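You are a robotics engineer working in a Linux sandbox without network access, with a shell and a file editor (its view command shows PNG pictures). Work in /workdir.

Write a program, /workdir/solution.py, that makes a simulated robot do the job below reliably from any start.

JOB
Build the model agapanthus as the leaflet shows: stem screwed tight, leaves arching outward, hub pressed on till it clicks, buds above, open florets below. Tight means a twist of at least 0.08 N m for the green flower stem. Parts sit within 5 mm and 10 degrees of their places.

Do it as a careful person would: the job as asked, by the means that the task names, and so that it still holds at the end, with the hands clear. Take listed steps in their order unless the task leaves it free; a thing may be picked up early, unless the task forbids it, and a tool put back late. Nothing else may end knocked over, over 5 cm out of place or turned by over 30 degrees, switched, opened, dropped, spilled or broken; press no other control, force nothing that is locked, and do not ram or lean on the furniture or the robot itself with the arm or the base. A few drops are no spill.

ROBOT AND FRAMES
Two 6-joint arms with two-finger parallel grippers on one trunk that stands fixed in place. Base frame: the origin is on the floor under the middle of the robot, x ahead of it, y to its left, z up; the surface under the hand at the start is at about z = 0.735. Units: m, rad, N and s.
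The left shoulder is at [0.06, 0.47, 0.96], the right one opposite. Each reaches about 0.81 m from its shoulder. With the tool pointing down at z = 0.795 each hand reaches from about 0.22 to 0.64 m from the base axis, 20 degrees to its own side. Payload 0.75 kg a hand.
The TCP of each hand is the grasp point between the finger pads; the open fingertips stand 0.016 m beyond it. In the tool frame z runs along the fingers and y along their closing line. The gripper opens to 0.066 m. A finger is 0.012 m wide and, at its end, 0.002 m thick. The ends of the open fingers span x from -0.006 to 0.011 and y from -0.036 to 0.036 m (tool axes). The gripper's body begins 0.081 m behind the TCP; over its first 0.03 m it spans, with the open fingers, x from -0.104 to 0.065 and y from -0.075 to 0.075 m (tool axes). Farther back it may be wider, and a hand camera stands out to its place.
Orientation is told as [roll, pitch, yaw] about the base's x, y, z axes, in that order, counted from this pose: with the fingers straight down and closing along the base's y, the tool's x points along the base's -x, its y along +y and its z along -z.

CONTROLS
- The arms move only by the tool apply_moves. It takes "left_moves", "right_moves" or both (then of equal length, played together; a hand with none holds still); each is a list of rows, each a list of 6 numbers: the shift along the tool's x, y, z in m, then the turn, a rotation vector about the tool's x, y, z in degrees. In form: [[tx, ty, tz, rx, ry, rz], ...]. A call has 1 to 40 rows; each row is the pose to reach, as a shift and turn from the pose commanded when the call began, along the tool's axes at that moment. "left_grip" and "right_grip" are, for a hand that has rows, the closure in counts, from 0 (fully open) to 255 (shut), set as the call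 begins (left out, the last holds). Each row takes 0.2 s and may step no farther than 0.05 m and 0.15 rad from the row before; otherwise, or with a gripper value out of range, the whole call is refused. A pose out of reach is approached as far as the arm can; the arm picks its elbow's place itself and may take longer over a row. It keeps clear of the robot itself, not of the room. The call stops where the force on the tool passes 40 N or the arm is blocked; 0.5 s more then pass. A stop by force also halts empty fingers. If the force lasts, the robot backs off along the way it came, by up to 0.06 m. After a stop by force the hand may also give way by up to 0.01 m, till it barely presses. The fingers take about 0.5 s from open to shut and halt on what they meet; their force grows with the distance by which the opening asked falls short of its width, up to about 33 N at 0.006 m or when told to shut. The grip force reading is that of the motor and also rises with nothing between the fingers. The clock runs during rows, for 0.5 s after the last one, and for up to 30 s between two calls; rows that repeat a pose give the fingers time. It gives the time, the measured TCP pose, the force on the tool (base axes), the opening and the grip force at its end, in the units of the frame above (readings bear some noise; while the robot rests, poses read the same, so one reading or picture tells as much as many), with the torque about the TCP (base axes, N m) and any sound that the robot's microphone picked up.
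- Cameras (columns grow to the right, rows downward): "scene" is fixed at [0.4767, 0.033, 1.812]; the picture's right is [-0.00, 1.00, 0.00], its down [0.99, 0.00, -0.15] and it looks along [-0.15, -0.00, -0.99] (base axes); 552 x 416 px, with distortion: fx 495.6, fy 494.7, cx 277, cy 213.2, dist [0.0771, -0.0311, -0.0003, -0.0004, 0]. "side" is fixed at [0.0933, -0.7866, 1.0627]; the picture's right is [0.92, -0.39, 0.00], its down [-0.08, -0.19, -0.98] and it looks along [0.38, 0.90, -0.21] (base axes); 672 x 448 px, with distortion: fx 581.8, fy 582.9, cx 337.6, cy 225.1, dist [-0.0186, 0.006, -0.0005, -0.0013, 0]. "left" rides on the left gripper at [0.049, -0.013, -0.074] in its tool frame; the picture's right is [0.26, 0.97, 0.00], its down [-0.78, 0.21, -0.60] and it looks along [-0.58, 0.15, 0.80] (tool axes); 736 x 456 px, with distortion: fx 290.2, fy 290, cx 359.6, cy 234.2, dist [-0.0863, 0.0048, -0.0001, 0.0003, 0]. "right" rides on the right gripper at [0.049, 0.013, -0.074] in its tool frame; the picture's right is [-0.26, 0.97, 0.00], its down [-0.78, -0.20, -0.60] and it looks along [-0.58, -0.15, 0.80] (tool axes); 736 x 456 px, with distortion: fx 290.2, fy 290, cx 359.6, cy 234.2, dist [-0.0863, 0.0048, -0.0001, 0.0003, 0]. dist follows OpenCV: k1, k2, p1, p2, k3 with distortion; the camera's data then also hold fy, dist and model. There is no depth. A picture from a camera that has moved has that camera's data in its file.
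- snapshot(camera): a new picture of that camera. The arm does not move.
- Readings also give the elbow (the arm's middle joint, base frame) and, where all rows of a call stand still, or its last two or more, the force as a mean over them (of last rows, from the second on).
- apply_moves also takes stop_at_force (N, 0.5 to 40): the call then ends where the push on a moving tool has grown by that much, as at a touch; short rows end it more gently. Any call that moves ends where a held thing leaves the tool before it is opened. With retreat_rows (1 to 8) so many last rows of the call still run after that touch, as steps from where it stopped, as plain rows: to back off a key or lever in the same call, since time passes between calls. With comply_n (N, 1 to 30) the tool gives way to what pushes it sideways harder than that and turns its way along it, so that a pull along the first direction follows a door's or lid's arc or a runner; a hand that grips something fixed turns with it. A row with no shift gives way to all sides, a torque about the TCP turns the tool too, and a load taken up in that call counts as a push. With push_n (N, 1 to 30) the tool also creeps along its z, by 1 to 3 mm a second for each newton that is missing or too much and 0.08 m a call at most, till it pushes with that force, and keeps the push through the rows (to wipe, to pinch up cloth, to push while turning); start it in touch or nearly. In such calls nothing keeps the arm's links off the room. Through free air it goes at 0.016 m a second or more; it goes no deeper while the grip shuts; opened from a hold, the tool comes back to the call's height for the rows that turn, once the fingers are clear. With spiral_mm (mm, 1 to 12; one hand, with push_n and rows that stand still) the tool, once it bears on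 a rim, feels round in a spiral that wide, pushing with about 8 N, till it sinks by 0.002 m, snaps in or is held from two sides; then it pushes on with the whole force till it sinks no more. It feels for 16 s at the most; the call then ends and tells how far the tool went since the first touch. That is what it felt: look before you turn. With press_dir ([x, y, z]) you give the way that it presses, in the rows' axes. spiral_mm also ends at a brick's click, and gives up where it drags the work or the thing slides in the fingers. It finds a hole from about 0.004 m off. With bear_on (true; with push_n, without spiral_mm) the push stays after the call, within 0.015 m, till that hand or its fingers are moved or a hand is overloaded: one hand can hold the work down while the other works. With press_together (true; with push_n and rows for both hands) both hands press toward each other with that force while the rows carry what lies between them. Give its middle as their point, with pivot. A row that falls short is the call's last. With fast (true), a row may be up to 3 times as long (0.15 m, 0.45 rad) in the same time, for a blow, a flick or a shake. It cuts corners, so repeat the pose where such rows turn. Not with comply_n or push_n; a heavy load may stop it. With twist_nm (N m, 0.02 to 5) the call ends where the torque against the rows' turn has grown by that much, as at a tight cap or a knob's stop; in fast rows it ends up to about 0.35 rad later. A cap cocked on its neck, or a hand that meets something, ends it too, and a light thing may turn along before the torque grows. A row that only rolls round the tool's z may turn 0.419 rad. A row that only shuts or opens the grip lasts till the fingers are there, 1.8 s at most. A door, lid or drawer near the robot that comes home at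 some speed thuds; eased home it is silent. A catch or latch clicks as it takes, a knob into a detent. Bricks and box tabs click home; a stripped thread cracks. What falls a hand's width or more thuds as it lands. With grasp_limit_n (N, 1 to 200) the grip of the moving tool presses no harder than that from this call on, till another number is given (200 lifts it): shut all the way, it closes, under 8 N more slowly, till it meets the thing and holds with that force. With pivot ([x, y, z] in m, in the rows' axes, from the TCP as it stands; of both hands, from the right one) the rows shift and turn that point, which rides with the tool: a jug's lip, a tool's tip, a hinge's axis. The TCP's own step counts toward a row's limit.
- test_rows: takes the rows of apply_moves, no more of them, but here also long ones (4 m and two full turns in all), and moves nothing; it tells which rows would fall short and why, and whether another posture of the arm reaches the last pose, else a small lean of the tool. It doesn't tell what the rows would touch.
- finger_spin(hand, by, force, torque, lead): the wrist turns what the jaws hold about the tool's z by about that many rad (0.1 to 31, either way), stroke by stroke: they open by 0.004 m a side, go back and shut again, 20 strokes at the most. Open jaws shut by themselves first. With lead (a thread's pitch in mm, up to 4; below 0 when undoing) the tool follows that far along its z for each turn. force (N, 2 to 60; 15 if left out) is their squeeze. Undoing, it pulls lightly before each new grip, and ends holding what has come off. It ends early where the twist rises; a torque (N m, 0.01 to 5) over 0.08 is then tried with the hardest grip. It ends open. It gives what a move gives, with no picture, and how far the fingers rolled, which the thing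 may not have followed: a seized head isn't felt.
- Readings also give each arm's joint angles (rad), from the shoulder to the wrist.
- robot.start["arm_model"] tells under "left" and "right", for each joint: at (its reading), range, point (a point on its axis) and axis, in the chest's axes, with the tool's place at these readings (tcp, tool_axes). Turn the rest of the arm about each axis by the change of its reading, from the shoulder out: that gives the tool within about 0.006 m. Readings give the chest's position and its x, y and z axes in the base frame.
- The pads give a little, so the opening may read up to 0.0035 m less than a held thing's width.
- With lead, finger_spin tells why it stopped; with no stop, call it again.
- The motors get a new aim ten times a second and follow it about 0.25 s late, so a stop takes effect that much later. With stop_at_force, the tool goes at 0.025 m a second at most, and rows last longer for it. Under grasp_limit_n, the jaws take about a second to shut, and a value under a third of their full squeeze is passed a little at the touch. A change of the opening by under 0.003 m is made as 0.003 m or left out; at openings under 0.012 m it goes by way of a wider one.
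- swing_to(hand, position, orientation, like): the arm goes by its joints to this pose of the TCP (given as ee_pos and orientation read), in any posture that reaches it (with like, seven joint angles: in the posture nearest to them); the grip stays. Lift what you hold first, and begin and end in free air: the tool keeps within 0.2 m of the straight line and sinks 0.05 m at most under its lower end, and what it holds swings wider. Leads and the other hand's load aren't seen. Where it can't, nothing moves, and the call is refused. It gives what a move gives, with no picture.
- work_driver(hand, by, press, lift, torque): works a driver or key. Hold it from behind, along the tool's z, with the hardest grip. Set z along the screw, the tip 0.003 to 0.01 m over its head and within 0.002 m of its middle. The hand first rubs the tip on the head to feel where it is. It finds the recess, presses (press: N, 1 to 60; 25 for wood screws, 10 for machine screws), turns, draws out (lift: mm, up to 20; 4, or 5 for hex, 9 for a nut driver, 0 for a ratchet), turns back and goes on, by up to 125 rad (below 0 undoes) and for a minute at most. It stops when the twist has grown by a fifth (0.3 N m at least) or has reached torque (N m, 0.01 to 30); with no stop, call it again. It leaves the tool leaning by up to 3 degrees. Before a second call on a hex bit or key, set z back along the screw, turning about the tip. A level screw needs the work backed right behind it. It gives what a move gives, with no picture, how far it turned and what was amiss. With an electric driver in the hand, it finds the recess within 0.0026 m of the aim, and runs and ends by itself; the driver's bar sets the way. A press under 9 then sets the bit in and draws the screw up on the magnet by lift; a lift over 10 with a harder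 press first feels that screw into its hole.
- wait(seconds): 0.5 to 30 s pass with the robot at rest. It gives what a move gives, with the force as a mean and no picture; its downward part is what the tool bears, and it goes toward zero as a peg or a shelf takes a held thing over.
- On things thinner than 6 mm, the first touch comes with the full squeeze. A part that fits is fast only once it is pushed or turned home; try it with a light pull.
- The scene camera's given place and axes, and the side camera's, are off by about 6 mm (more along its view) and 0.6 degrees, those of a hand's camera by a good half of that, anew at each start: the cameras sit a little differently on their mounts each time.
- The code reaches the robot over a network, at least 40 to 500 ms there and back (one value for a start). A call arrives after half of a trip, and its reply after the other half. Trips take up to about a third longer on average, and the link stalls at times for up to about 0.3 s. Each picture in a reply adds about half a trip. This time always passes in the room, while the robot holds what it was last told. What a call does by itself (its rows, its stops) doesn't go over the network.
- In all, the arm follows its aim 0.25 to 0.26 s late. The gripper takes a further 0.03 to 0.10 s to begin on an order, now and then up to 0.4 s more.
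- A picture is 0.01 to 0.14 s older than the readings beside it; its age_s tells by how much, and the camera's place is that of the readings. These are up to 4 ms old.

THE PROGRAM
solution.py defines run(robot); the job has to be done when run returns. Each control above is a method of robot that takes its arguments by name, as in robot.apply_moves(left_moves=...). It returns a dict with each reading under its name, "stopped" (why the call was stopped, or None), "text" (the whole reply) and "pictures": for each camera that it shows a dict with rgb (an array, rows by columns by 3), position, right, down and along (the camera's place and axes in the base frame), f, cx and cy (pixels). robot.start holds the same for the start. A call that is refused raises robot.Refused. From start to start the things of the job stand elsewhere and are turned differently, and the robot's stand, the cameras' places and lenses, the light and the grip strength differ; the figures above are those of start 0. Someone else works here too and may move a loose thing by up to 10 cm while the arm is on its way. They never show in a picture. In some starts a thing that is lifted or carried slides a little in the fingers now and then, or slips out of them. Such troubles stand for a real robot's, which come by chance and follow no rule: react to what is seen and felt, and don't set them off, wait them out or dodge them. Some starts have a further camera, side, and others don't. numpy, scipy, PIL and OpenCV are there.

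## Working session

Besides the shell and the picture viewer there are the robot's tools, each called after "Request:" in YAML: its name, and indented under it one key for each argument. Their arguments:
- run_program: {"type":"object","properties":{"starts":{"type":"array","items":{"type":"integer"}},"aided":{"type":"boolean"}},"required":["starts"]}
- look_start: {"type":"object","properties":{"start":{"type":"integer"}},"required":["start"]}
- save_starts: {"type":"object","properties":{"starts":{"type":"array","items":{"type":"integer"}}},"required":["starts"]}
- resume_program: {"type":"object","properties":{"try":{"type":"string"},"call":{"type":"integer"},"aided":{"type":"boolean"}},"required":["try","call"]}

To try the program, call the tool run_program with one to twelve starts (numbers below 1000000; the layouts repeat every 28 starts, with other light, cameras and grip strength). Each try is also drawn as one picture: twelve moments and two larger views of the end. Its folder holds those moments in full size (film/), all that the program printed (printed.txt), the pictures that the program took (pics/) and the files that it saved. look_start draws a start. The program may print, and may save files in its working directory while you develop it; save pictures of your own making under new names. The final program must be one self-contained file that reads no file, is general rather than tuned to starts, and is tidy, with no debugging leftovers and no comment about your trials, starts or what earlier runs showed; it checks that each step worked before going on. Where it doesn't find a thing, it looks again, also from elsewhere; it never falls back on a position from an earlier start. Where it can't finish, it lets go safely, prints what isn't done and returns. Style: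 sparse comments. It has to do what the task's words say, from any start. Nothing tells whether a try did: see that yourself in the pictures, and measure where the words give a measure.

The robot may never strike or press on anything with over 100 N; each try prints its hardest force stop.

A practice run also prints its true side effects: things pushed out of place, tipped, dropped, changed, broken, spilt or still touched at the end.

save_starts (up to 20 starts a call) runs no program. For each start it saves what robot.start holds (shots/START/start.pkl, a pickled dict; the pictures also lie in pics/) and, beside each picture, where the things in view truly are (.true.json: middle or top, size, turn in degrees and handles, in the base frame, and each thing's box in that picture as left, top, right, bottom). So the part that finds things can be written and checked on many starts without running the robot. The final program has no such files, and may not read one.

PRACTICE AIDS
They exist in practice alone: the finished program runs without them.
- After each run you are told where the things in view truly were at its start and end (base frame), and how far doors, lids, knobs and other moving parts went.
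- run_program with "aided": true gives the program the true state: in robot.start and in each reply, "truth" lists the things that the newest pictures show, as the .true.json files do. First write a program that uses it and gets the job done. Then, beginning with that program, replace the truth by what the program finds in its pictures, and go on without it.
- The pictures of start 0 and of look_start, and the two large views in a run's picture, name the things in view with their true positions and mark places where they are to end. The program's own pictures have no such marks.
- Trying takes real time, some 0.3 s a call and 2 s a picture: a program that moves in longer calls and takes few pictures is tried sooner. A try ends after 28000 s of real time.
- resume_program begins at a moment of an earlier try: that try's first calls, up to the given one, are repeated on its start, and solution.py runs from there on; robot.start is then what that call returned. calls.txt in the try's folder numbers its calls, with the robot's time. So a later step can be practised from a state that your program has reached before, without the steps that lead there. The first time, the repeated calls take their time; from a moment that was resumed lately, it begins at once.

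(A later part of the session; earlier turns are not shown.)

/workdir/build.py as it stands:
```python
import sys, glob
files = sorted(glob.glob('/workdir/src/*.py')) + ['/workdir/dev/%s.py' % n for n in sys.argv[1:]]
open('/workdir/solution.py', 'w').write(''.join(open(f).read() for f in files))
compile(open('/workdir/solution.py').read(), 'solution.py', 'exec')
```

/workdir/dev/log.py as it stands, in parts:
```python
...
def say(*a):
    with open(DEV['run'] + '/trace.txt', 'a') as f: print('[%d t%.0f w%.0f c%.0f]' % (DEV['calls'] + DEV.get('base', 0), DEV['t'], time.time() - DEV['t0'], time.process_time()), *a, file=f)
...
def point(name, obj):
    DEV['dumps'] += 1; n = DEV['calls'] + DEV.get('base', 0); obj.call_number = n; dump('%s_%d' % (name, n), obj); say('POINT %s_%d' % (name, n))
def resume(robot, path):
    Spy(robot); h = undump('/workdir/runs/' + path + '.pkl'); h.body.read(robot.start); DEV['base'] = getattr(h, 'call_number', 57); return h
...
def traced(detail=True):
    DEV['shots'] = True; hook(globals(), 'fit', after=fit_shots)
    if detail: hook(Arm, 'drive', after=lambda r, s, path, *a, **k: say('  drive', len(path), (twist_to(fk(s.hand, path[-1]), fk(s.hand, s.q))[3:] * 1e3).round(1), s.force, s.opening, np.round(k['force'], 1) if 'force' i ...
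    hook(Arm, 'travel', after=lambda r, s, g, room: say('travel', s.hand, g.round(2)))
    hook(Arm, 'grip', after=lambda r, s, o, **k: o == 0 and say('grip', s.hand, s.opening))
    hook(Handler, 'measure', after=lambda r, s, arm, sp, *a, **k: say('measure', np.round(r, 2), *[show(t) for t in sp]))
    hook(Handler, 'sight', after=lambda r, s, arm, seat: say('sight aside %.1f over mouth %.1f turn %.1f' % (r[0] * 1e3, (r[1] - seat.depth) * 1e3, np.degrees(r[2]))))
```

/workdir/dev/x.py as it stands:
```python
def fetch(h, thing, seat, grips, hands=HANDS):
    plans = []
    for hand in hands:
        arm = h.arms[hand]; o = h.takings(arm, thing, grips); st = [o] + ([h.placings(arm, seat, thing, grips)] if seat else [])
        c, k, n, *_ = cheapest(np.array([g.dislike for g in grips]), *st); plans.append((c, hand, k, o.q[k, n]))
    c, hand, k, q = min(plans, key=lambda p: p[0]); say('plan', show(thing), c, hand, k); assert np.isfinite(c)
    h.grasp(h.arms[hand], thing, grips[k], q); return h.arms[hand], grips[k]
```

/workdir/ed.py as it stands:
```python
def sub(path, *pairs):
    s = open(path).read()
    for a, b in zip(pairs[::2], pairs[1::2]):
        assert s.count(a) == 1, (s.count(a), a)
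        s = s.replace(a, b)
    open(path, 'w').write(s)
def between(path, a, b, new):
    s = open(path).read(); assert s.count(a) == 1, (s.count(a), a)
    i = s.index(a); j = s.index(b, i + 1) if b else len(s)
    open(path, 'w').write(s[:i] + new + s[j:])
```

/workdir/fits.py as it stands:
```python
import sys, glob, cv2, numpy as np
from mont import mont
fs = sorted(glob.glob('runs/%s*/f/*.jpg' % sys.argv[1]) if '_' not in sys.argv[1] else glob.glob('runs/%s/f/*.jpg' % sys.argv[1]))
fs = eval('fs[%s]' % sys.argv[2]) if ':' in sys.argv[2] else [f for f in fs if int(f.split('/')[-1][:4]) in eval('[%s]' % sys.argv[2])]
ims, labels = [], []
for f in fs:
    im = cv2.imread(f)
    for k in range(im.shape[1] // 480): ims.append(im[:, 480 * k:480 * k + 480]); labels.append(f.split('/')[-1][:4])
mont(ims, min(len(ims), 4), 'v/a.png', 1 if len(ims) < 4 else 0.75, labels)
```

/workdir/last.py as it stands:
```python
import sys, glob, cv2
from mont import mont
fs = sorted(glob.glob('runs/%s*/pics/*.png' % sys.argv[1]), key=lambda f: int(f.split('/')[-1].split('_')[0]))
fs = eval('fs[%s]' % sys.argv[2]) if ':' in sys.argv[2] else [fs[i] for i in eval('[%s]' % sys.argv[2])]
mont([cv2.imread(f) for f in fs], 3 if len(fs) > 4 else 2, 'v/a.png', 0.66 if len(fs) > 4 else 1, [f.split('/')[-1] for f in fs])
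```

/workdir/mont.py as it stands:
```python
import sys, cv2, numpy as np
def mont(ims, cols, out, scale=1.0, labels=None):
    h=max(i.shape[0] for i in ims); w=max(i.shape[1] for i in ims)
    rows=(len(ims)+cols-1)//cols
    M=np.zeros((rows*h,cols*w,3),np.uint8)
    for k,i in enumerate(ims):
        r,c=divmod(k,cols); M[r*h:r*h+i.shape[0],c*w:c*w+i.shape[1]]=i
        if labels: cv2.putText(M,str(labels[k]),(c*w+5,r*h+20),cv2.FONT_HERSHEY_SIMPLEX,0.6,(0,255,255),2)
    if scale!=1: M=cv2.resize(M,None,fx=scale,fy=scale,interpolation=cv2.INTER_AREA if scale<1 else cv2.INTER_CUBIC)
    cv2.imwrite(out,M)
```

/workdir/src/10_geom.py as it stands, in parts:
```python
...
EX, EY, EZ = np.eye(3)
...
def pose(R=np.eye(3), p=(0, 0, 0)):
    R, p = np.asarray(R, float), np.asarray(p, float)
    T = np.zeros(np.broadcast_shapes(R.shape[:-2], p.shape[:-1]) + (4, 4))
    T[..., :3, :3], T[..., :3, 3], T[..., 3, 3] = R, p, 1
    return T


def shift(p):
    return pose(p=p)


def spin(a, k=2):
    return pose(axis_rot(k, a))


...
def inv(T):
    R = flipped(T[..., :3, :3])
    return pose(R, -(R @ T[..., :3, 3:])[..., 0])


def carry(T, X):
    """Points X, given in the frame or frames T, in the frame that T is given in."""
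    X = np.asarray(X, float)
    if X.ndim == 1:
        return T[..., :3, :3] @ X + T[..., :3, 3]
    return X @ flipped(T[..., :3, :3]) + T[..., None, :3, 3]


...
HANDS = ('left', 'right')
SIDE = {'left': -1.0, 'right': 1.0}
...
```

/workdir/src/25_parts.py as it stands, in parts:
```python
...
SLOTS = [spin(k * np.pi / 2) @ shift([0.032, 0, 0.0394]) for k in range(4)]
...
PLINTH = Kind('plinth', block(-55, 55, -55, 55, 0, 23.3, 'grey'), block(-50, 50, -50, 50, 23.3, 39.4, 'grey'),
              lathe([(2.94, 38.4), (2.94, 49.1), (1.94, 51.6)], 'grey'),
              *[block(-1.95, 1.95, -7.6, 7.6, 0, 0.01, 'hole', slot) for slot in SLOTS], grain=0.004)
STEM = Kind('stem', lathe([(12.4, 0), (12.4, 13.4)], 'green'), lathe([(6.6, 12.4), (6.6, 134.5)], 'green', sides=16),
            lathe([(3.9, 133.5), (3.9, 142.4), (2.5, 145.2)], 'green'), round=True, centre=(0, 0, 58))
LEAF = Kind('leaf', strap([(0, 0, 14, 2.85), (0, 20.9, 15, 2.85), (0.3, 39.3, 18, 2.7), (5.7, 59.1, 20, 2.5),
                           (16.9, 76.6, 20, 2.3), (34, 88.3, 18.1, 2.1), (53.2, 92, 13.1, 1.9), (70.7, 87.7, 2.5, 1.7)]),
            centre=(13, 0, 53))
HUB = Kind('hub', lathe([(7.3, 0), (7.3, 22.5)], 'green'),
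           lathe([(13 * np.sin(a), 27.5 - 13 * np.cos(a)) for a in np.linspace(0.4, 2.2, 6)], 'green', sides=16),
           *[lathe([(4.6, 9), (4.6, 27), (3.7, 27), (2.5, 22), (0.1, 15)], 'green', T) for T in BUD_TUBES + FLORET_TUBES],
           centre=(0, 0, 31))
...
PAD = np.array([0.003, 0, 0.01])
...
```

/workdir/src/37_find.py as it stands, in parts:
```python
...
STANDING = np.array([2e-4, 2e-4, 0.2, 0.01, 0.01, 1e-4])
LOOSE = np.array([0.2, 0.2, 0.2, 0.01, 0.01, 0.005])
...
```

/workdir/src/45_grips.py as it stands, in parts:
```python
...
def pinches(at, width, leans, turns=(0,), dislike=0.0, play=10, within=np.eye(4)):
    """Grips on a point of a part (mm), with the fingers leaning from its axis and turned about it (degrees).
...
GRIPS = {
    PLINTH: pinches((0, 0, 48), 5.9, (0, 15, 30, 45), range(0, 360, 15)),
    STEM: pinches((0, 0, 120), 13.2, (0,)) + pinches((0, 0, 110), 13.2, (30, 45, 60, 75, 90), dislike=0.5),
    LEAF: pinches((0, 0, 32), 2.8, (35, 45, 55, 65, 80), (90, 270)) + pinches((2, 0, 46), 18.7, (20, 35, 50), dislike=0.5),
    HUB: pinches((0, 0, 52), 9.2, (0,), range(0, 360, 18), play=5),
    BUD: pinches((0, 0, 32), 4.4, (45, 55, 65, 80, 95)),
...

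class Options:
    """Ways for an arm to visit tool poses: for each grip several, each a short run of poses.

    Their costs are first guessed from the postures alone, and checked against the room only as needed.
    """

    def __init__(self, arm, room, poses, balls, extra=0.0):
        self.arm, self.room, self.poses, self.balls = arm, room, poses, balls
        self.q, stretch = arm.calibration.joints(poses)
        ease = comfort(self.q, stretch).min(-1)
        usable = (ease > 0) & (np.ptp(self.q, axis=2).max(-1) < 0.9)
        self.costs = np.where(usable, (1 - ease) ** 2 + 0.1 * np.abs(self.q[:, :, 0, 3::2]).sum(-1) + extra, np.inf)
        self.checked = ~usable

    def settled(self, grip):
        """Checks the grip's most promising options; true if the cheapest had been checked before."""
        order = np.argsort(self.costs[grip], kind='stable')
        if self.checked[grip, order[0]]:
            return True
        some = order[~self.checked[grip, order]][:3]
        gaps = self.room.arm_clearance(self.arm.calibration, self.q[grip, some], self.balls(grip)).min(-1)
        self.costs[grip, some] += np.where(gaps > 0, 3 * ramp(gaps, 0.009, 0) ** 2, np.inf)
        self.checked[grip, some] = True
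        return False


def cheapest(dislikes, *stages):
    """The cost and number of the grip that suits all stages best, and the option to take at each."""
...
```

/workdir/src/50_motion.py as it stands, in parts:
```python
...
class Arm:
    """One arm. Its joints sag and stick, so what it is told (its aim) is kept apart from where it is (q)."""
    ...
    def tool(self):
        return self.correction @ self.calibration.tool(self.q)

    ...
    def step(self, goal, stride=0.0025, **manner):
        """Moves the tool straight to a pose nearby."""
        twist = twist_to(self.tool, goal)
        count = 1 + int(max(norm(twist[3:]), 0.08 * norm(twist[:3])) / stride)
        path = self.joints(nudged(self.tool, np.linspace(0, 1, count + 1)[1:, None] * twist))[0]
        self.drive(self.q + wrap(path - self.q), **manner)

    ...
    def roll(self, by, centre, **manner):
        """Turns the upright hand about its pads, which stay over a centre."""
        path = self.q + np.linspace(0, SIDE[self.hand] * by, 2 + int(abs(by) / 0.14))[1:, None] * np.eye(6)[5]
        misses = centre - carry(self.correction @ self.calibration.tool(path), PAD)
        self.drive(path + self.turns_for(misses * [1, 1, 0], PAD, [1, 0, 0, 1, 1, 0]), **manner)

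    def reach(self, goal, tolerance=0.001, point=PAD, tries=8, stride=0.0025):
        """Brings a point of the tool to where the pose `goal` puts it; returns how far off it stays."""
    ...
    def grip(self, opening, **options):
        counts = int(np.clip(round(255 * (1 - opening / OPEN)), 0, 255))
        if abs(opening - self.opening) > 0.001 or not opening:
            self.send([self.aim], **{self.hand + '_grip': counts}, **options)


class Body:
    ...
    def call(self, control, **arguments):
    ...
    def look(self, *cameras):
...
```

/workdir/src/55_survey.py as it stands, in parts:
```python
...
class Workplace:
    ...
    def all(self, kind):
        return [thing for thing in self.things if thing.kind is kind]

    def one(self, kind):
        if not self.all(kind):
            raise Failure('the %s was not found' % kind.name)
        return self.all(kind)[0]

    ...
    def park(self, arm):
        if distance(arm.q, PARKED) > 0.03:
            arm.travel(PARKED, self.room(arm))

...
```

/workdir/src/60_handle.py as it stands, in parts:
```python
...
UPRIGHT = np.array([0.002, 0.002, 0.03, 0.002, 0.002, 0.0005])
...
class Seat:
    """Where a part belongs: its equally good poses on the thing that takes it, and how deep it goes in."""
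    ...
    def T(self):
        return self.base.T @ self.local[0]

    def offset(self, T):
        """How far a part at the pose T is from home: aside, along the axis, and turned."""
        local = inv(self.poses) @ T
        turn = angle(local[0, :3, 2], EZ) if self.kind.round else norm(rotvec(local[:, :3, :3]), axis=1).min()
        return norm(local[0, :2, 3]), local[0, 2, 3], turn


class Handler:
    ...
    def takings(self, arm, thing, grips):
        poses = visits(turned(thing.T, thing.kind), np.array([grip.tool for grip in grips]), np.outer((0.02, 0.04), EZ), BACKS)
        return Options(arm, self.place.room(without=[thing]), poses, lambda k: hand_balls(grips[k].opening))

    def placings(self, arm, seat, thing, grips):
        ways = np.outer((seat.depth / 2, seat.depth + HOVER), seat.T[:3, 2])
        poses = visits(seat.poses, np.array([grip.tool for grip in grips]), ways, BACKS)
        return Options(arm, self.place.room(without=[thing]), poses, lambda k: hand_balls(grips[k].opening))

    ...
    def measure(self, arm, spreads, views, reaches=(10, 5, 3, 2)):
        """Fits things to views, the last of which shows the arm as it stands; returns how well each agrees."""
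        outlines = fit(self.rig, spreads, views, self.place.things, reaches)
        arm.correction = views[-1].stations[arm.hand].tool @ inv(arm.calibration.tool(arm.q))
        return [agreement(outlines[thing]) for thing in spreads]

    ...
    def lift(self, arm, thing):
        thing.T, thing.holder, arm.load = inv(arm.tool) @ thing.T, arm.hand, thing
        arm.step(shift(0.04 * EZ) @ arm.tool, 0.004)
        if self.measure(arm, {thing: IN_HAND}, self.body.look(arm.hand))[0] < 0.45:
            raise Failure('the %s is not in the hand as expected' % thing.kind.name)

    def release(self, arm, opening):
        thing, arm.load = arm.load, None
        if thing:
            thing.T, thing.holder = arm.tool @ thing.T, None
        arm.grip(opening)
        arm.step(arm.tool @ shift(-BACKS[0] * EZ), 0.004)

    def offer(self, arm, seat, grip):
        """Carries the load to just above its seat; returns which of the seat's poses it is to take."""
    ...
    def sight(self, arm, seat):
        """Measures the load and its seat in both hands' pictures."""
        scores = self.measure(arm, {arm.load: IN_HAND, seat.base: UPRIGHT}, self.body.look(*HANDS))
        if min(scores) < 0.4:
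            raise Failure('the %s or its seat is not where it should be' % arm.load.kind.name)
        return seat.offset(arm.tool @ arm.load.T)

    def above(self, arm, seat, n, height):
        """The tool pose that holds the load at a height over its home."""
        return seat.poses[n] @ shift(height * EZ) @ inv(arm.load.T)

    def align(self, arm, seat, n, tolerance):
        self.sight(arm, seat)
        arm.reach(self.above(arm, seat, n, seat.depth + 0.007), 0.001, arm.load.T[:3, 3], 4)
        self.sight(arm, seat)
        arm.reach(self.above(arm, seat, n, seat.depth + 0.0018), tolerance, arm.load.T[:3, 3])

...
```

```bash
cd /workdir; ls runs | tail -2; cut -c1-220 runs/018_start0/trace.txt
```

```text
017_start0
018_start0
[126 t0 w0 c1] plan stem [402.8  25.3 780.3] z[-0.    0.01  1.  ] yaw 8 0.9028098959441432 left 0
[127 t199 w3 c1] travel right [-0.15 -0.35  1.75  0.    1.35  0.  ]
[129 t208 w10 c2] travel left [ 0.91  0.81  0.68  0.    1.66 -2.4 ]
[130 t208 w11 c2] measure [0.91] stem [403.1  25.6 780.1] z[-0.  0.  1.] yaw 8
[131 t210 w12 c2]   drive 6 [ 0.4 -0.7  0.6] [ 6.1 -8.6  1.2] 0.0233 
[132 t210 w13 c2] measure [0.96] stem [403.   25.6 779.8] z[-0.01  0.    1.  ] yaw 8
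[133 t213 w14 c2]   drive 8 [-0.2  0.   0. ] [ 5.2 -6.9  0.5] 0.0233 
[134 t214 w16 c2] grip left 0.0115
[136 t222 w24 c2] travel right [0.79 0.6  2.06 2.47 0.65 1.55]
[138 t231 w30 c2]   drive 38 [-1.   0.1  1.3] [-2.5  2.  -1. ] 0.0237 
[139 t232 w31 c2]   drive 3 [0.4 0.3 1.1] [ 3.7 -4.2  1. ] 0.0237 
[140 t233 w32 c2] grip left 0.0118
[141 t236 w35 c2]   drive 10 [-2.2  0.4 -0.4] [-0.2  1.9  3.9] 0.0118 [-0. -0. -1.]
[141 t236 w35 c2] twist 0.0 0.072 [-2.3  0.4 -0.4]
[142 t239 w38 c2]   drive 10 [0.1 2.4 0.3] [-1.7  4.7 -1.9] 0.0118 [-0. -0. -1.]
[142 t239 w38 c2] twist -0.023 0.13 [ 0.   2.6 -0.1]
[143 t241 w41 c2]   drive 10 [ 2.8  2.5 -0.7] [ 4.6 -1.7  2. ] 0.0118 [-0. -0. -1.]
[143 t241 w41 c2] twist -0.011 0.09 [ 2.8  2.6 -0.7]
[144 t244 w43 c2]   drive 10 [1.6 1.2 0.1] [ 2.1 -1.5 -2. ] 0.0118 [-0. -0. -1.]
[144 t244 w43 c2] twist 0.029 0.086 [ 1.7  1.2 -0.6]
[146 t244 w45 c2] measure [0.97 0.97] stem [404.5  25.7 779.7] z[-0.01  0.01  1.  ] yaw 9 plinth [404.6  25.7 736.2] z[-0.  0.  1.] yaw 66
[146 t244 w45 c2] [0.0002 0.0041 0.0106]
[146 t244 w45 c2] POINT stroke_146
[148 t254 w51 c2]   drive 40 [-1.1 -0.2  1. ] [ 1.1 -2.3 -0.2] 0.0237 
[149 t255 w51 c2]   drive 1 [-0.5  0.6 -2.2] [ 2.  -2.7 -0.9] 0.0237 
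[150 t255 w52 c2]   drive 1 [-0.5  0.7 -0. ] [ 0.7 -1.  -0.5] 0.0237 
[151 t257 w53 c2] grip left 0.0118
[152 t259 w56 c2]   drive 10 [ 0.7  0.1 -0.2] [ 2.5 -2.3 -1.1] 0.0118 [-0. -0. -1.]
[152 t259 w56 c2] twist -0.01 0.075 [ 0.7  0.1 -0.2]
[153 t262 w58 c2]   drive 10 [-0.2 -0.9  0.2] [ 1.6 -1.5  0.2] 0.0118 [-0. -0. -1.]
[153 t262 w58 c2] twist -0.02 0.098 [-0.2 -0.9 -0. ]
[154 t264 w61 c2]   drive 10 [-1.7 -1.6 -0.4] [1.1 0.3 0.3] 0.0118 [-0. -0. -1.]
[154 t264 w61 c2] twist 0.02 0.08 [-1.7 -1.6 -0.4]
[155 t267 w63 c2]   drive 10 [-1.9 -0.8 -0.2] [-4.4  3.4 -0.7] 0.0118 [-0. -0. -1.]
[155 t267 w63 c2] twist -0.04 0.096 [-1.9 -0.8 -0.7]
[157 t267 w65 c2] measure [0.95 0.97] stem [403.2  25.1 778.9] z[-0.    0.01  1.  ] yaw 9 plinth [403.3  25.2 736.2] z[-0.  0.  1.] yaw 65
[157 t267 w65 c2] [0.0003 0.0033 0.0039]
[157 t267 w65 c2] POINT stroke_157
[159 t278 w71 c2]   drive 40 [-1.1 -0.2 -1.1] [ 2.5 -2.7  0.7] 0.0237 
[160 t279 w72 c3]   drive 1 [-0.3  0.4 -0.8] [-1.   3.2 -1.2] 0.0237 
[161 t280 w72 c3] grip left 0.0115
[162 t282 w75 c3]   drive 10 [-0.8  0.1 -0.3] [-3.2  3.5 -0.8] 0.0118 [-0. -0. -1.]
[162 t282 w75 c3] twist -0.029 0.035 [-0.9  0.2 -0.2]
[163 t285 w78 c3]   drive 10 [-0.7  1.3 -0.1] [-3.2  4.8 -0.3] 0.0118 [-0. -0. -1.]
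[163 t285 w78 c3] twist -0.02 0.104 [-0.8  1.4 -0.4]
[164 t288 w81 c3]   drive 10 [-0.   1.3 -0.5] [-1.8  3.2  0.2] 0.0118 [-0. -0. -1.]
[164 t288 w81 c3] twist -0.021 0.082 [-0.   1.3 -0.8]
[165 t290 w84 c3]   drive 10 [-0.9  0.1  0.2] [ 2.  -3.6  0.1] 0.0118 [-0. -0. -1.]
[165 t290 w84 c3] twist -0.041 0.068 [-0.9  0.1 -0.6]
[167 t290 w85 c3] measure [0.93 0.96] stem [402.4  25.  777.8] z[-0.    0.01  1.  ] yaw 9 plinth [402.4  25.  736.1] z[-0.  0.  1.] yaw 64
[167 t290 w85 c3] [0.0002 0.0023 0.0039]
[167 t290 w85 c3] POINT stroke_167
[170 t301 w93 c3]   drive 41 [-1.1 -0.1  0. ] [-0.3 -1.2  0.4] 0.0237 
[171 t302 w93 c3] grip left 0.0115
[172 t305 w96 c3]   drive 10 [-1.1  0.5 -0.3] [1.8 0.  3.5] 0.0118 [-0. -0. -1.]
[172 t305 w96 c3] twist -0.022 0.064 [-1.2  0.6 -0.3]
[173 t308 w100 c3]   drive 10 [-0.5  2.1  0.1] [-1.9  4.7  1.3] 0.0118 [-0. -0. -1.]
[173 t308 w100 c3] twist -0.051 0.083 [-0.6  2.2 -0.2]
[174 t310 w103 c3]   drive 10 [ 1.4  2.6 -0.4] [-1.5  5.4 -0.5] 0.0118 [-0. -0. -1.]
[174 t310 w103 c3] twist -0.041 0.066 [ 1.4  2.7 -0.6]
[175 t313 w106 c3]   drive 10 [-0.5  0.3 -0.1] [ 3.  -5.6  2.4] 0.0118 [-0. -0. -1.]
[175 t313 w106 c3] twist -0.023 0.076 [-0.4  0.3 -0.7]
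[177 t313 w108 c3] measure [0.96 0.98] stem [400.8  24.6 776.9] z[-0.    0.01  1.  ] yaw 9 plinth [400.9  24.6 736.1] z[-0.  0.  1.] yaw 62
[177 t313 w108 c3] [0.0002 0.0014 0.0029]
[177 t313 w108 c3] POINT stroke_177
[179 t324 w114 c3]   drive 40 [-1.  -0.6  0.1] [ 2.9 -4.   0.1] 0.0237 
[180 t324 w115 c3]   drive 1 [-0.4 -0.5 -0.1] [ 3.  -5.   0.4] 0.0237 
[181 t326 w116 c3] grip left 0.0115
[182 t328 w119 c3]   drive 10 [-0.5 -0.2 -0.3] [ 0.8 -0.6  5. ] 0.0118 [-0. -0. -1.]
[182 t328 w119 c3] twist -0.006 0.045 [-0.6 -0.2 -0.3]
[183 t331 w123 c3]   drive 10 [-0.2  0.7  0.2] [ 0.8 -0.7  0.5] 0.0115 [-0. -0. -1.]
[183 t331 w123 c3] twist -0.12 0.169 [-0.3  0.8 -0.1]
[184 t334 w126 c3]   drive 10 [-2.1  0.1  0.2] [ 0.7 -2.   1.3] 0.0118 [-0. -0. -1.]
[184 t334 w126 c3] twist -0.184 0.156 [-2.2  0.1  0. ]
[186 t334 w128 c3] measure [0.96 0.87] stem [399.1  24.8 776.2] z[-0. -0.  1.] yaw 9 plinth [399.1  24.7 736.1] z[-0.  0.  1.] yaw 60
[186 t334 w128 c3] [0.0001 0.0007 0.0053]
[186 t334 w128 c3] POINT stroke_186
[187 t336 w130 c3] after [0.19 0.17 0.11]
```

```bash
cd /workdir
cat > dev/p2.py <<'EOF'
def run(robot):
    h = resume(robot, '018_start0/d/stroke_186'); body = h.body; w = h.place; p = w.one(PLINTH); traced(False)
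    seat = h.x[0]; s = w.one(STEM); arm = h.arms['left']; grip = GRIPS[STEM][0]; side = SIDE[arm.hand]
    for k in range(2):
        arm.grip(grip.opening); arm.roll(-1.5 - side * arm.q[5], p.T[:3, 3]); arm.reach(pose(arm.tool[:3, :3], carry(s.T, 0.12 * EZ)) @ shift(-PAD), 0.0015); arm.grip(0)
        c = carry(arm.tool, PAD)
        for j in range(6):
            arm.roll(0.1 if k == 0 else 0.4, c, force=-1.0 * EZ); tw = arm.torque @ arm.tool[:3, 2]; say('twist', round(tw, 3), round(side * (arm.aim[5] - arm.q[5]) * 10.4, 3), ((carry(arm.tool, PAD) - c) * 1e3).round(1), arm.q[5].round(3))
        h.measure(arm, {s: LOOSE, p: STANDING}, body.look(*HANDS), (30, 15, 8, 4, 2)); say(np.round(seat.offset(s.T), 4))
    arm.grip(grip.opening); arm.roll(-0.5 - side * arm.q[5], p.T[:3, 3]); arm.reach(pose(arm.tool[:3, :3], carry(s.T, 0.12 * EZ)) @ shift(-PAD), 0.0015); point('tight', h); arm.grip(0)
    c = carry(arm.tool, PAD)
    for up in (3, 5, 7):
        arm.roll(0.3, c, force=up * EZ); tw = arm.torque @ arm.tool[:3, 2]; say('twist', up, round(tw, 3), ((carry(arm.tool, PAD) - c) * 1e3).round(1), arm.force)
        h.measure(arm, {s: LOOSE, p: STANDING}, body.look(*HANDS), (30, 15, 8, 4, 2)); say(np.round(seat.offset(s.T), 4))
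    arm.step(arm.tool)
    r = body.call('finger_spin', hand='left', by=1.0, torque=0.12); say(r['text'][:600])
    h.measure(arm, {s: LOOSE, p: STANDING}, body.look(*HANDS), (30, 15, 8, 4, 2)); say(np.round(seat.offset(s.T), 4))
    r = body.call('finger_spin', hand='left', by=1.0, torque=0.4); say(r['text'][:600])
    h.measure(arm, {s: LOOSE, p: STANDING}, body.look(*HANDS), (30, 15, 8, 4, 2)); say(np.round(seat.offset(s.T), 4))
EOF
python build.py log x p2
```

```text
(no output)
```

Request:
resume_program:
  try: "018_start0"
  call: 186
  aided: true

```text
start 0: the program ran to its end; ended at 407 s after 48 calls; force stops 0; side effects: model stem is still touched; picture: runs/019_start0/film.png
truly, at the start (base frame, m): stone plinth middle [0.5, 0.041, 0.761], turned -113.0 degrees; strap leaf middle [0.375, -0.302, 0.786], turned -90.0 degrees; strap leaf middle [0.425, -0.302, 0.786], turned -90.0 degrees; strap leaf middle [0.475, -0.302, 0.786], turned -90.0 degrees; strap leaf middle [0.525, -0.302, 0.786], turned -90.0 degrees; purple bud middle [0.388, 0.398, 0.778], turned -88.0 degrees; purple bud middle [0.389, 0.333, 0.778], turned -88.0 degrees; purple bud middle [0.391, 0.268, 0.778], turned -88.0 degrees; purple bud middle [0.393, 0.203, 0.778], turned -88.0 degrees; purple bud middle [0.458, 0.4, 0.778], turned -88.0 degrees; purple bud middle [0.459, 0.335, 0.778], turned -88.0 degrees; open blue floret middle [0.321, 0.105, 0.745], turned 54.0 degrees; open blue floret middle [0.264, 0.162, 0.739], turned 114.0 degrees; open blue floret middle [0.414, 0.444, 0.745], turned 82.0 degrees; open blue floret middle [0.569, 0.178, 0.745], turned -66.0 degrees; open blue floret middle [0.573, 0.242, 0.745], turned 173.0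 degrees
truly, at the end (base frame, m): stone plinth middle [0.397, 0.026, 0.764], turned -121.0 degrees; strap leaf middle [0.375, -0.302, 0.786], turned -90.0 degrees; strap leaf middle [0.425, -0.302, 0.786], turned -90.0 degrees; strap leaf middle [0.475, -0.302, 0.786], turned -90.0 degrees; strap leaf middle [0.525, -0.302, 0.786], turned -90.0 degrees; purple bud middle [0.388, 0.398, 0.778], turned -88.0 degrees; purple bud middle [0.389, 0.333, 0.778], turned -88.0 degrees; purple bud middle [0.391, 0.268, 0.778], turned -88.0 degrees; purple bud middle [0.393, 0.203, 0.778], turned -88.0 degrees; purple bud middle [0.458, 0.4, 0.778], turned -88.0 degrees; purple bud middle [0.459, 0.335, 0.778], turned -88.0 degrees; open blue floret middle [0.321, 0.105, 0.745], turned 54.0 degrees; open blue floret middle [0.264, 0.162, 0.739], turned 114.0 degrees; open blue floret middle [0.414, 0.444, 0.745], turned 82.0 degrees; open blue floret middle [0.569, 0.178, 0.745], turned -66.0 degrees; open blue floret middle [0.573, 0.242, 0.745], turned 173.0 degrees
```

```bash
cd /workdir; cut -c1-260 runs/019_start0/trace.txt | grep -v '^left\|^right\|^chest'; python last.py 019 -8:-4
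```

```text
[190 t341 w120 c1] grip left 0.0118
[191 t342 w121 c1] twist -0.134 0.171 [-0.7  0.2 -0.1] 1.407
[192 t343 w122 c1] twist -0.125 0.179 [-0.6  0.3 -0.1] 1.318
[193 t344 w123 c1] twist -0.116 0.117 [-0.1  0.5 -0.1] 1.222
[194 t344 w124 c1] twist -0.187 0.182 [-0.3  0.3 -0.5] 1.133
[195 t345 w125 c1] twist -0.165 0.196 [-0.1  0.2 -0.5] 1.046
[196 t346 w126 c1] twist -0.085 0.127 [ 0.2  0.1 -0.2] 0.951
[198 t346 w127 c1] measure [0.98 0.89] stem [399.   24.6 776.1] z[-0.    0.01  1.  ] yaw 9 plinth [399.   24.6 736. ] z[-0.  0.  1.] yaw 60
[198 t346 w127 c1] [0.0001 0.0006 0.0049]
[202 t351 w131 c1] grip left 0.0118
[203 t352 w133 c1] twist -0.168 0.153 [-0.2  0.  -0. ] 1.102
[204 t353 w134 c1] twist -0.156 0.182 [ 0.1  0.1 -0.1] 0.712
[205 t354 w135 c1] twist -0.104 0.147 [ 0.6 -0.1 -0. ] 0.319
[206 t356 w137 c1] twist -0.156 0.157 [ 0.   0.2 -0.3] -0.073
[207 t357 w138 c1] twist -0.108 0.13 [-0.2  0.1 -0.2] -0.467
[208 t358 w139 c1] twist -0.134 0.151 [-0.3 -0.2 -0. ] -0.86
[210 t358 w141 c1] measure [0.96 0.91] stem [399.1  24.9 776. ] z[0. 0. 1.] yaw 9 plinth [399.2  24.7 736. ] z[-0.  0.  1.] yaw 60
[210 t358 w141 c1] [0.0001 0.0006 0.001 ]
[217 t366 w146 c1] POINT tight_217
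[218 t367 w147 c1] grip left 0.0118
[219 t368 w148 c1] twist 3 -0.15 [ 0.7 -0.8  0.2] [ 1.1 -1.6 -1. ]
[221 t368 w150 c2] measure [0.98 0.93] stem [399.   24.8 776.2] z[0.   0.01 1.  ] yaw 9 plinth [399.1  24.7 736. ] z[-0.  0.  1.] yaw 60
[221 t368 w150 c2] [0.0001 0.0008 0.005 ]
[222 t370 w152 c2] twist 5 -0.086 [-0.5 -1.8  0.6] [ 0.6 -0.7 -2.7]
[224 t370 w154 c2] measure [0.96 0.95] stem [398.1  24.8 776.1] z[0.   0.01 1.  ] yaw 9 plinth [398.1  24.6 736. ] z[-0.  0.  1.] yaw 59
[224 t370 w154 c2] [0.     0.0007 0.0041]
[225 t372 w156 c2] twist 7 -0.109 [-0.9 -2.5  0.8] [ 0.1  1.1 -7.6]
[227 t372 w157 c2] measure [0.96 0.91] stem [398.3  24.8 776.1] z[0.   0.01 1.  ] yaw 9 plinth [398.3  24.7 736. ] z[-0.  0.  1.] yaw 59
[227 t372 w157 c2] [0.     0.0008 0.0034]
[229 t389 w173 c2] finger_spin {'stopped': 'the twist at the wrist rose to the torque asked for', 'fingers rolled': 0.838, 'strokes': 2}
[229 t389 w173 c2] t: 388.6
[231 t389 w174 c2] measure [0.95 0.88] stem [398.3  24.7 776. ] z[-0.  0.  1.] yaw 9 plinth [398.3  24.6 736. ] z[-0.  0.  1.] yaw 59
[231 t389 w174 c2] [0.0001 0.0006 0.0011]
[232 t406 w190 c2] finger_spin {'stopped': 'the grip shut on nothing', 'fingers rolled': 0.628, 'strokes': 1}
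[232 t406 w190 c2] t: 406.4
[234 t406 w192 c3] measure [0.94 0.73] stem [400.4  23.1 776.3] z[ 0.04 -0.02  1.  ] yaw 9 plinth [399.4  23.4 736.1] z[-0.  0.  1.] yaw 59
[234 t406 w192 c3] [0.0012 0.0008 0.0432]
```

View /workdir/v/a.png

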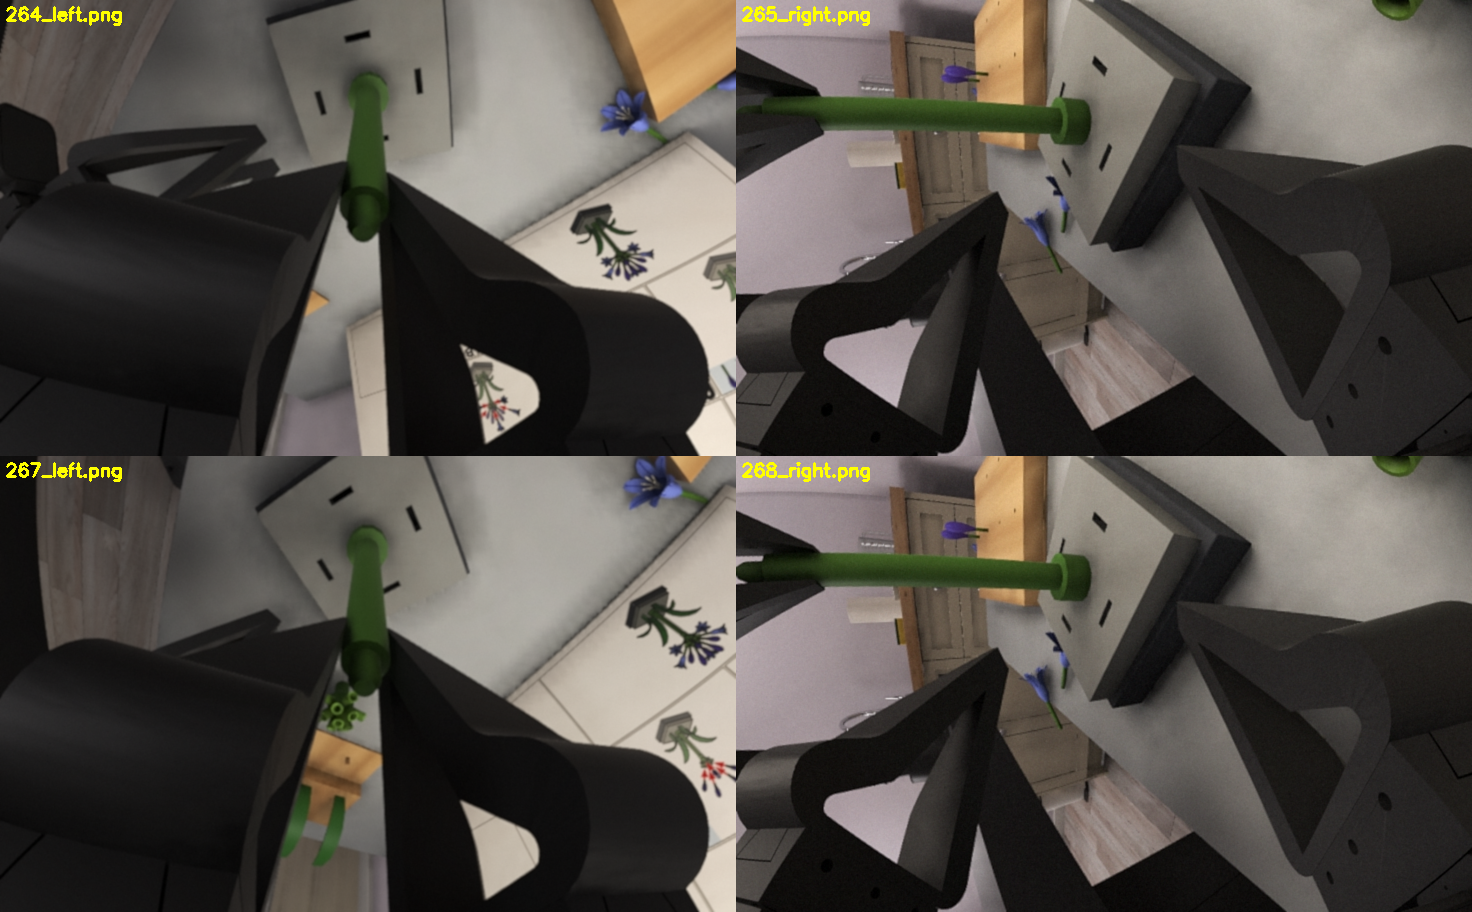

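```bash
cd /workdir
cat > e_.py <<'EOF'
from ed import *
between('src/45_grips.py', "    LEAF: pinches", "    HUB:", '''    LEAF: (pinches((0, 0, 32), 2.8, (35, 45, 55, 65, 80), (90, 270)) + pinches((2, 0, 46), 18.7, (20, 35, 50, 65), dislike=0.3)
           + pinches((5.7, 0, 59), 20, (0, 15, 30, 45), (0, 180), 0.6) + pinches((17, 0, 76.6), 20, (0, 15, 30), (0, 180), 1.2)),
''')
sub('src/45_grips.py', "\n\nclass Options", "COLLAR = pinches((0, 0, 9), 24.8, (45, 55, 65))\n\n\nclass Options")
EOF
python e_.py
cat > dev/p2.py <<'EOF'
def run(robot):
    h = resume(robot, '019_start0/d/tight_217'); body = h.body; w = h.place; p = w.one(PLINTH); traced()
    seat = h.x[0]; s = w.one(STEM); arm = h.arms['left']; h.release(arm, GRIPS[STEM][0].opening)
    arm, grip = fetch(h, s, None, COLLAR, ['left']); T = arm.tool
    for a in (0.1, 0.2, 0.3, 0.4):
        arm.step(s.T @ spin(-a) @ inv(s.T) @ T); say('torque', arm.torque)
    h.measure(arm, {s: LOOSE, p: STANDING}, body.look(arm.hand), (30, 15, 8, 4, 2)); say(np.round(seat.offset(s.T), 4))
    h.release(arm, grip.opening); w.park(arm); point('collar', h)
    seats = [Seat('leaf', LEAF, p, S @ shift(-0.019 * EZ), 0.019) for S in SLOTS]; arm = h.arms['right']; grips = GRIPS[LEAF]; plans = []
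    P = [h.placings(arm, seat, None, grips) for seat in seats]
    for leaf in w.all(LEAF):
        o = h.takings(arm, leaf, grips)
        for seat, pl in zip(seats, P): plans.append((cheapest(np.array([g.dislike for g in grips]), o, pl)[0], leaf, seat))
    say(np.reshape([p_[0] for p_ in plans], (4, 4))); c, leaf, seat = min(plans, key=lambda p: p[0])
    arm, grip = fetch(h, leaf, seat, grips, ['right']); h.lift(arm, leaf)
    n = h.offer(arm, seat, grip); h.align(arm, seat, n, 0.0005); h.sight(arm, seat); h.x = seats, seat, n, grip; point('leaf', h)
    for k in range(9):
        arm.step(h.above(arm, seat, n, seat.depth - 0.003 * (k + 1)), 0.002)
        if k % 2 == 0: h.sight(arm, seat)
        if arm.force[2] > 14: break
    h.release(arm, grip.opening); h.measure(arm, {leaf: LOOSE, p: UPRIGHT}, body.look(*HANDS)); say(np.round(seat.offset(leaf.T), 4)); point('leafin', h)
EOF
python build.py log x p2
```

```text
(no output)
```

Request:
resume_program:
  try: "019_start0"
  call: 217
  aided: true

```text
start 0: the program crashed; ended at 434 s after 29 calls; force stops 0; side effects: model leaf is still touched; picture: runs/020_start0/film.png
truly, at the start (base frame, m): stone plinth middle [0.5, 0.041, 0.761], turned -113.0 degrees; strap leaf middle [0.375, -0.302, 0.786], turned -90.0 degrees; strap leaf middle [0.425, -0.302, 0.786], turned -90.0 degrees; strap leaf middle [0.475, -0.302, 0.786], turned -90.0 degrees; strap leaf middle [0.525, -0.302, 0.786], turned -90.0 degrees; purple bud middle [0.388, 0.398, 0.778], turned -88.0 degrees; purple bud middle [0.389, 0.333, 0.778], turned -88.0 degrees; purple bud middle [0.391, 0.268, 0.778], turned -88.0 degrees; purple bud middle [0.393, 0.203, 0.778], turned -88.0 degrees; purple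 bud middle [0.458, 0.4, 0.778], turned -88.0 degrees; purple bud middle [0.459, 0.335, 0.778], turned -88.0 degrees; open blue floret middle [0.321, 0.105, 0.745], turned 54.0 degrees; open blue floret middle [0.264, 0.162, 0.739], turned 114.0 degrees; open blue floret middle [0.414, 0.444, 0.745], turned 82.0 degrees; open blue floret middle [0.569, 0.178, 0.745], turned -66.0 degrees; open blue floret middle [0.573, 0.242, 0.745], turned 173.0 degrees
truly, at the end (base frame, m): stone plinth middle [0.395, 0.028, 0.761], turned -123.0 degrees; strap leaf middle [0.375, -0.302, 0.786], turned -90.0 degrees; strap leaf middle [0.425, -0.302, 0.786], turned -90.0 degrees; strap leaf middle [0.474, -0.302, 0.786], turned -90.0 degrees; strap leaf middle [0.525, -0.302, 0.786], turned -90.0 degrees; purple bud middle [0.388, 0.398, 0.778], turned -88.0 degrees; purple bud middle [0.389, 0.333, 0.778], turned -88.0 degrees; purple bud middle [0.391, 0.268, 0.778], turned -88.0 degrees; purple bud middle [0.393, 0.203, 0.778], turned -88.0 degrees; purple bud middle [0.458, 0.4, 0.778], turned -88.0 degrees; purple bud middle [0.459, 0.335, 0.778], turned -88.0 degrees; open blue floret middle [0.321, 0.105, 0.745], turned 54.0 degrees; open blue floret middle [0.264, 0.162, 0.739], turned 114.0 degrees; open blue floret middle [0.414, 0.444, 0.745], turned 82.0 degrees; open blue floret middle [0.569, 0.178, 0.745], turned -66.0 degrees; open blue floret middle [0.573, 0.242, 0.745], turned 173.0 degrees
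Traceback (most recent call last):
  File "solution.py", line 1780, in run
    arm, grip = fetch(h, leaf, seat, grips, ['right']); h.lift(arm, leaf)
                ~~~~~^^^^^^^^^^^^^^^^^^^^^^^^^^^^^^^^^
  File "solution.py", line 1765, in fetch
    h.grasp(h.arms[hand], thing, grips[k], q); return h.arms[hand], grips[k]
    ~~~~~~~^^^^^^^^^^^^^^^^^^^^^^^^^^^^^^^^^^
  File "solution.py", line 1617, in grasp
    raise Failure('the fingers missed the %s' % thing.kind.name)
<run_path>.Failure: the fingers missed the leaf
```

```bash
cd /workdir; cut -c1-200 runs/020_start0/trace.txt; python fits.py 020 -6:
```

```text
[218 t369 w31 c1]   drive 9 [ 0.1 -0.3 -5.5] [ 0.4 -0.5 -0.4] 0.0237 
[218 t369 w31 c1] plan stem [399.1  24.9 776. ] z[0. 0. 1.] yaw 9 1.6752219339611685 left 1
[219 t376 w36 c1] travel right [-0.15 -0.35  1.75  0.    1.35  0.  ]
[221 t382 w40 c2] travel left [ 1.28  0.83  1.42 -1.14  1.11  2.13]
[222 t382 w41 c2] measure [0.94] stem [397.6  25.5 775.8] z[0.02 0.01 1.  ] yaw 8
[223 t383 w42 c2]   drive 5 [-0.8 -0.3  1.9] [-1.7  4.2  0.8] 0.0348 
[224 t384 w42 c2]   drive 1 [-0.4 -0.2  1.2] [ 0.5 -1.6  0.2] 0.0348 
[225 t385 w43 c2]   drive 1 [0.  0.2 0.6] [ 0.3 -3.8 -0.7] 0.0348 
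[226 t385 w43 c2] measure [0.93] stem [397.   25.5 775.6] z[0.02 0.01 1.  ] yaw 8
[227 t387 w45 c2]   drive 7 [-0.9  0.1  0.2] [-2.1  4.7  1.5] 0.0348 
[228 t388 w46 c2] grip left 0.0222
[229 t390 w48 c2]   drive 4 [ 0.6  0.5 -0.1] [ 1.7 -5.5 -2.6] 0.0226 
[229 t390 w48 c2] torque [ 0.17 -0.01  0.58]
[230 t391 w50 c2]   drive 4 [-0.2  0.4 -0.2] [ 1.6 -6.5 -3.6] 0.0229 
[230 t391 w50 c2] torque [0.21 0.02 0.62]
[231 t392 w52 c2]   drive 4 [-0.   0.4 -0.3] [ 1.3 -4.4 -2. ] 0.0237 
[231 t392 w52 c2] torque [0.21 0.02 0.49]
[232 t394 w54 c2]   drive 4 [-0.7  0.4 -0.2] [ 1.5 -5.  -2.4] 0.0241 
[232 t394 w54 c2] torque [ 0.23 -0.03  0.42]
[233 t394 w54 c2] measure [0.9 0.9] stem [394.8  26.4 776.4] z[0.01 0.01 1.  ] yaw 8 plinth [397.  26. 736.] z[-0.  0.  1.] yaw 57
[233 t394 w54 c2] [0.0022 0.001  0.0087]
[235 t398 w58 c2]   drive 10 [-0.8  1.1  0. ] [ 1.7 -3.9 -3.2] 0.0348 
[236 t421 w89 c20] travel left [-0.15 -0.35  1.75  0.    1.35  0.  ]
[236 t421 w89 c20] POINT collar_236
[236 t421 w89 c20] [[   inf    inf 1.147     inf]
 [   inf    inf 1.2381    inf]
 [   inf    inf 1.0449    inf]
 [   inf    inf 1.0487    inf]]
[236 t421 w89 c20] plan leaf [ 477.1 -270.5  740.9] z[-0.01  0.01  1.  ] yaw -89 1.0448683134554835 right 16
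[238 t427 w92 c20] travel right [ 0.31  0.46  1.7   0.32  0.93 -1.33]
[239 t427 w93 c20] measure [0.85] leaf [ 477.3 -270.8  741.2] z[-0.    0.01  1.  ] yaw -90
[240 t428 w94 c20]   drive 5 [ 1.5 -0.4  1.9] [-2.3 -0.7  0.8] 0.0296 
[241 t429 w95 c20]   drive 1 [-1.2 -1.2 -2.2] [2.4 0.4 0.9] 0.0296 
[242 t430 w95 c20]   drive 1 [0.  0.3 0.2] [-1.8 -1.4 -0.8] 0.0296 
[243 t430 w96 c20] measure [0.89] leaf [ 477.4 -270.9  741.6] z[-0.    0.01  1.  ] yaw -90
[244 t432 w97 c20]   drive 7 [2.8 1.1 1.6] [-3.5 -2.6  0.1] 0.0296 
[245 t433 w98 c20]   drive 2 [-1.6 -0.6 -0.7] [ 2.4  1.3 -1.5] 0.0296 
[246 t434 w99 c20] grip right 0.0141
```

View /workdir/v/a.png

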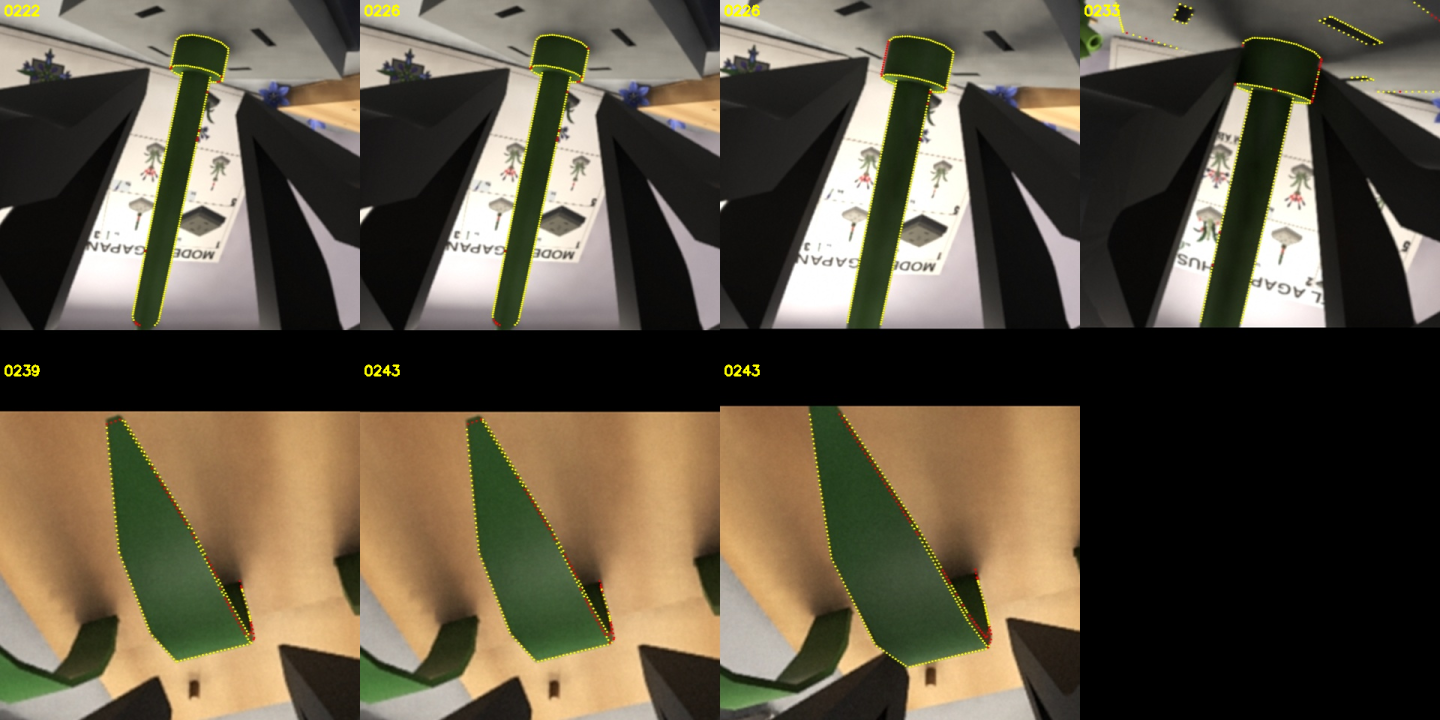

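```bash
cd /workdir
cat > e_.py <<'EOF'
from ed import *
sub('src/45_grips.py', "18.7, (20, 35, 50, 65), dislike=0.3)", "16, (20, 35, 50, 65), (0,), 0.3, 13)", "20, (0, 15, 30, 45), (0, 180), 0.6)", "16, (0, 15, 30, 45), (0, 180), 0.6, 13)", "20, (0, 15, 30), (0, 180), 1.2)", "16, (0, 15, 30), (0, 180), 1.2, 13)")
between('dev/p2.py', "    h = resume(", "    seats = ", "    h = resume(robot, '020_start0/d/collar_236'); body = h.body; w = h.place; p = w.one(PLINTH); traced(); s = w.one(STEM); s.T = h.x[0].T\n")
EOF
python e_.py; python build.py log x p2
```

```text
(no output)
```

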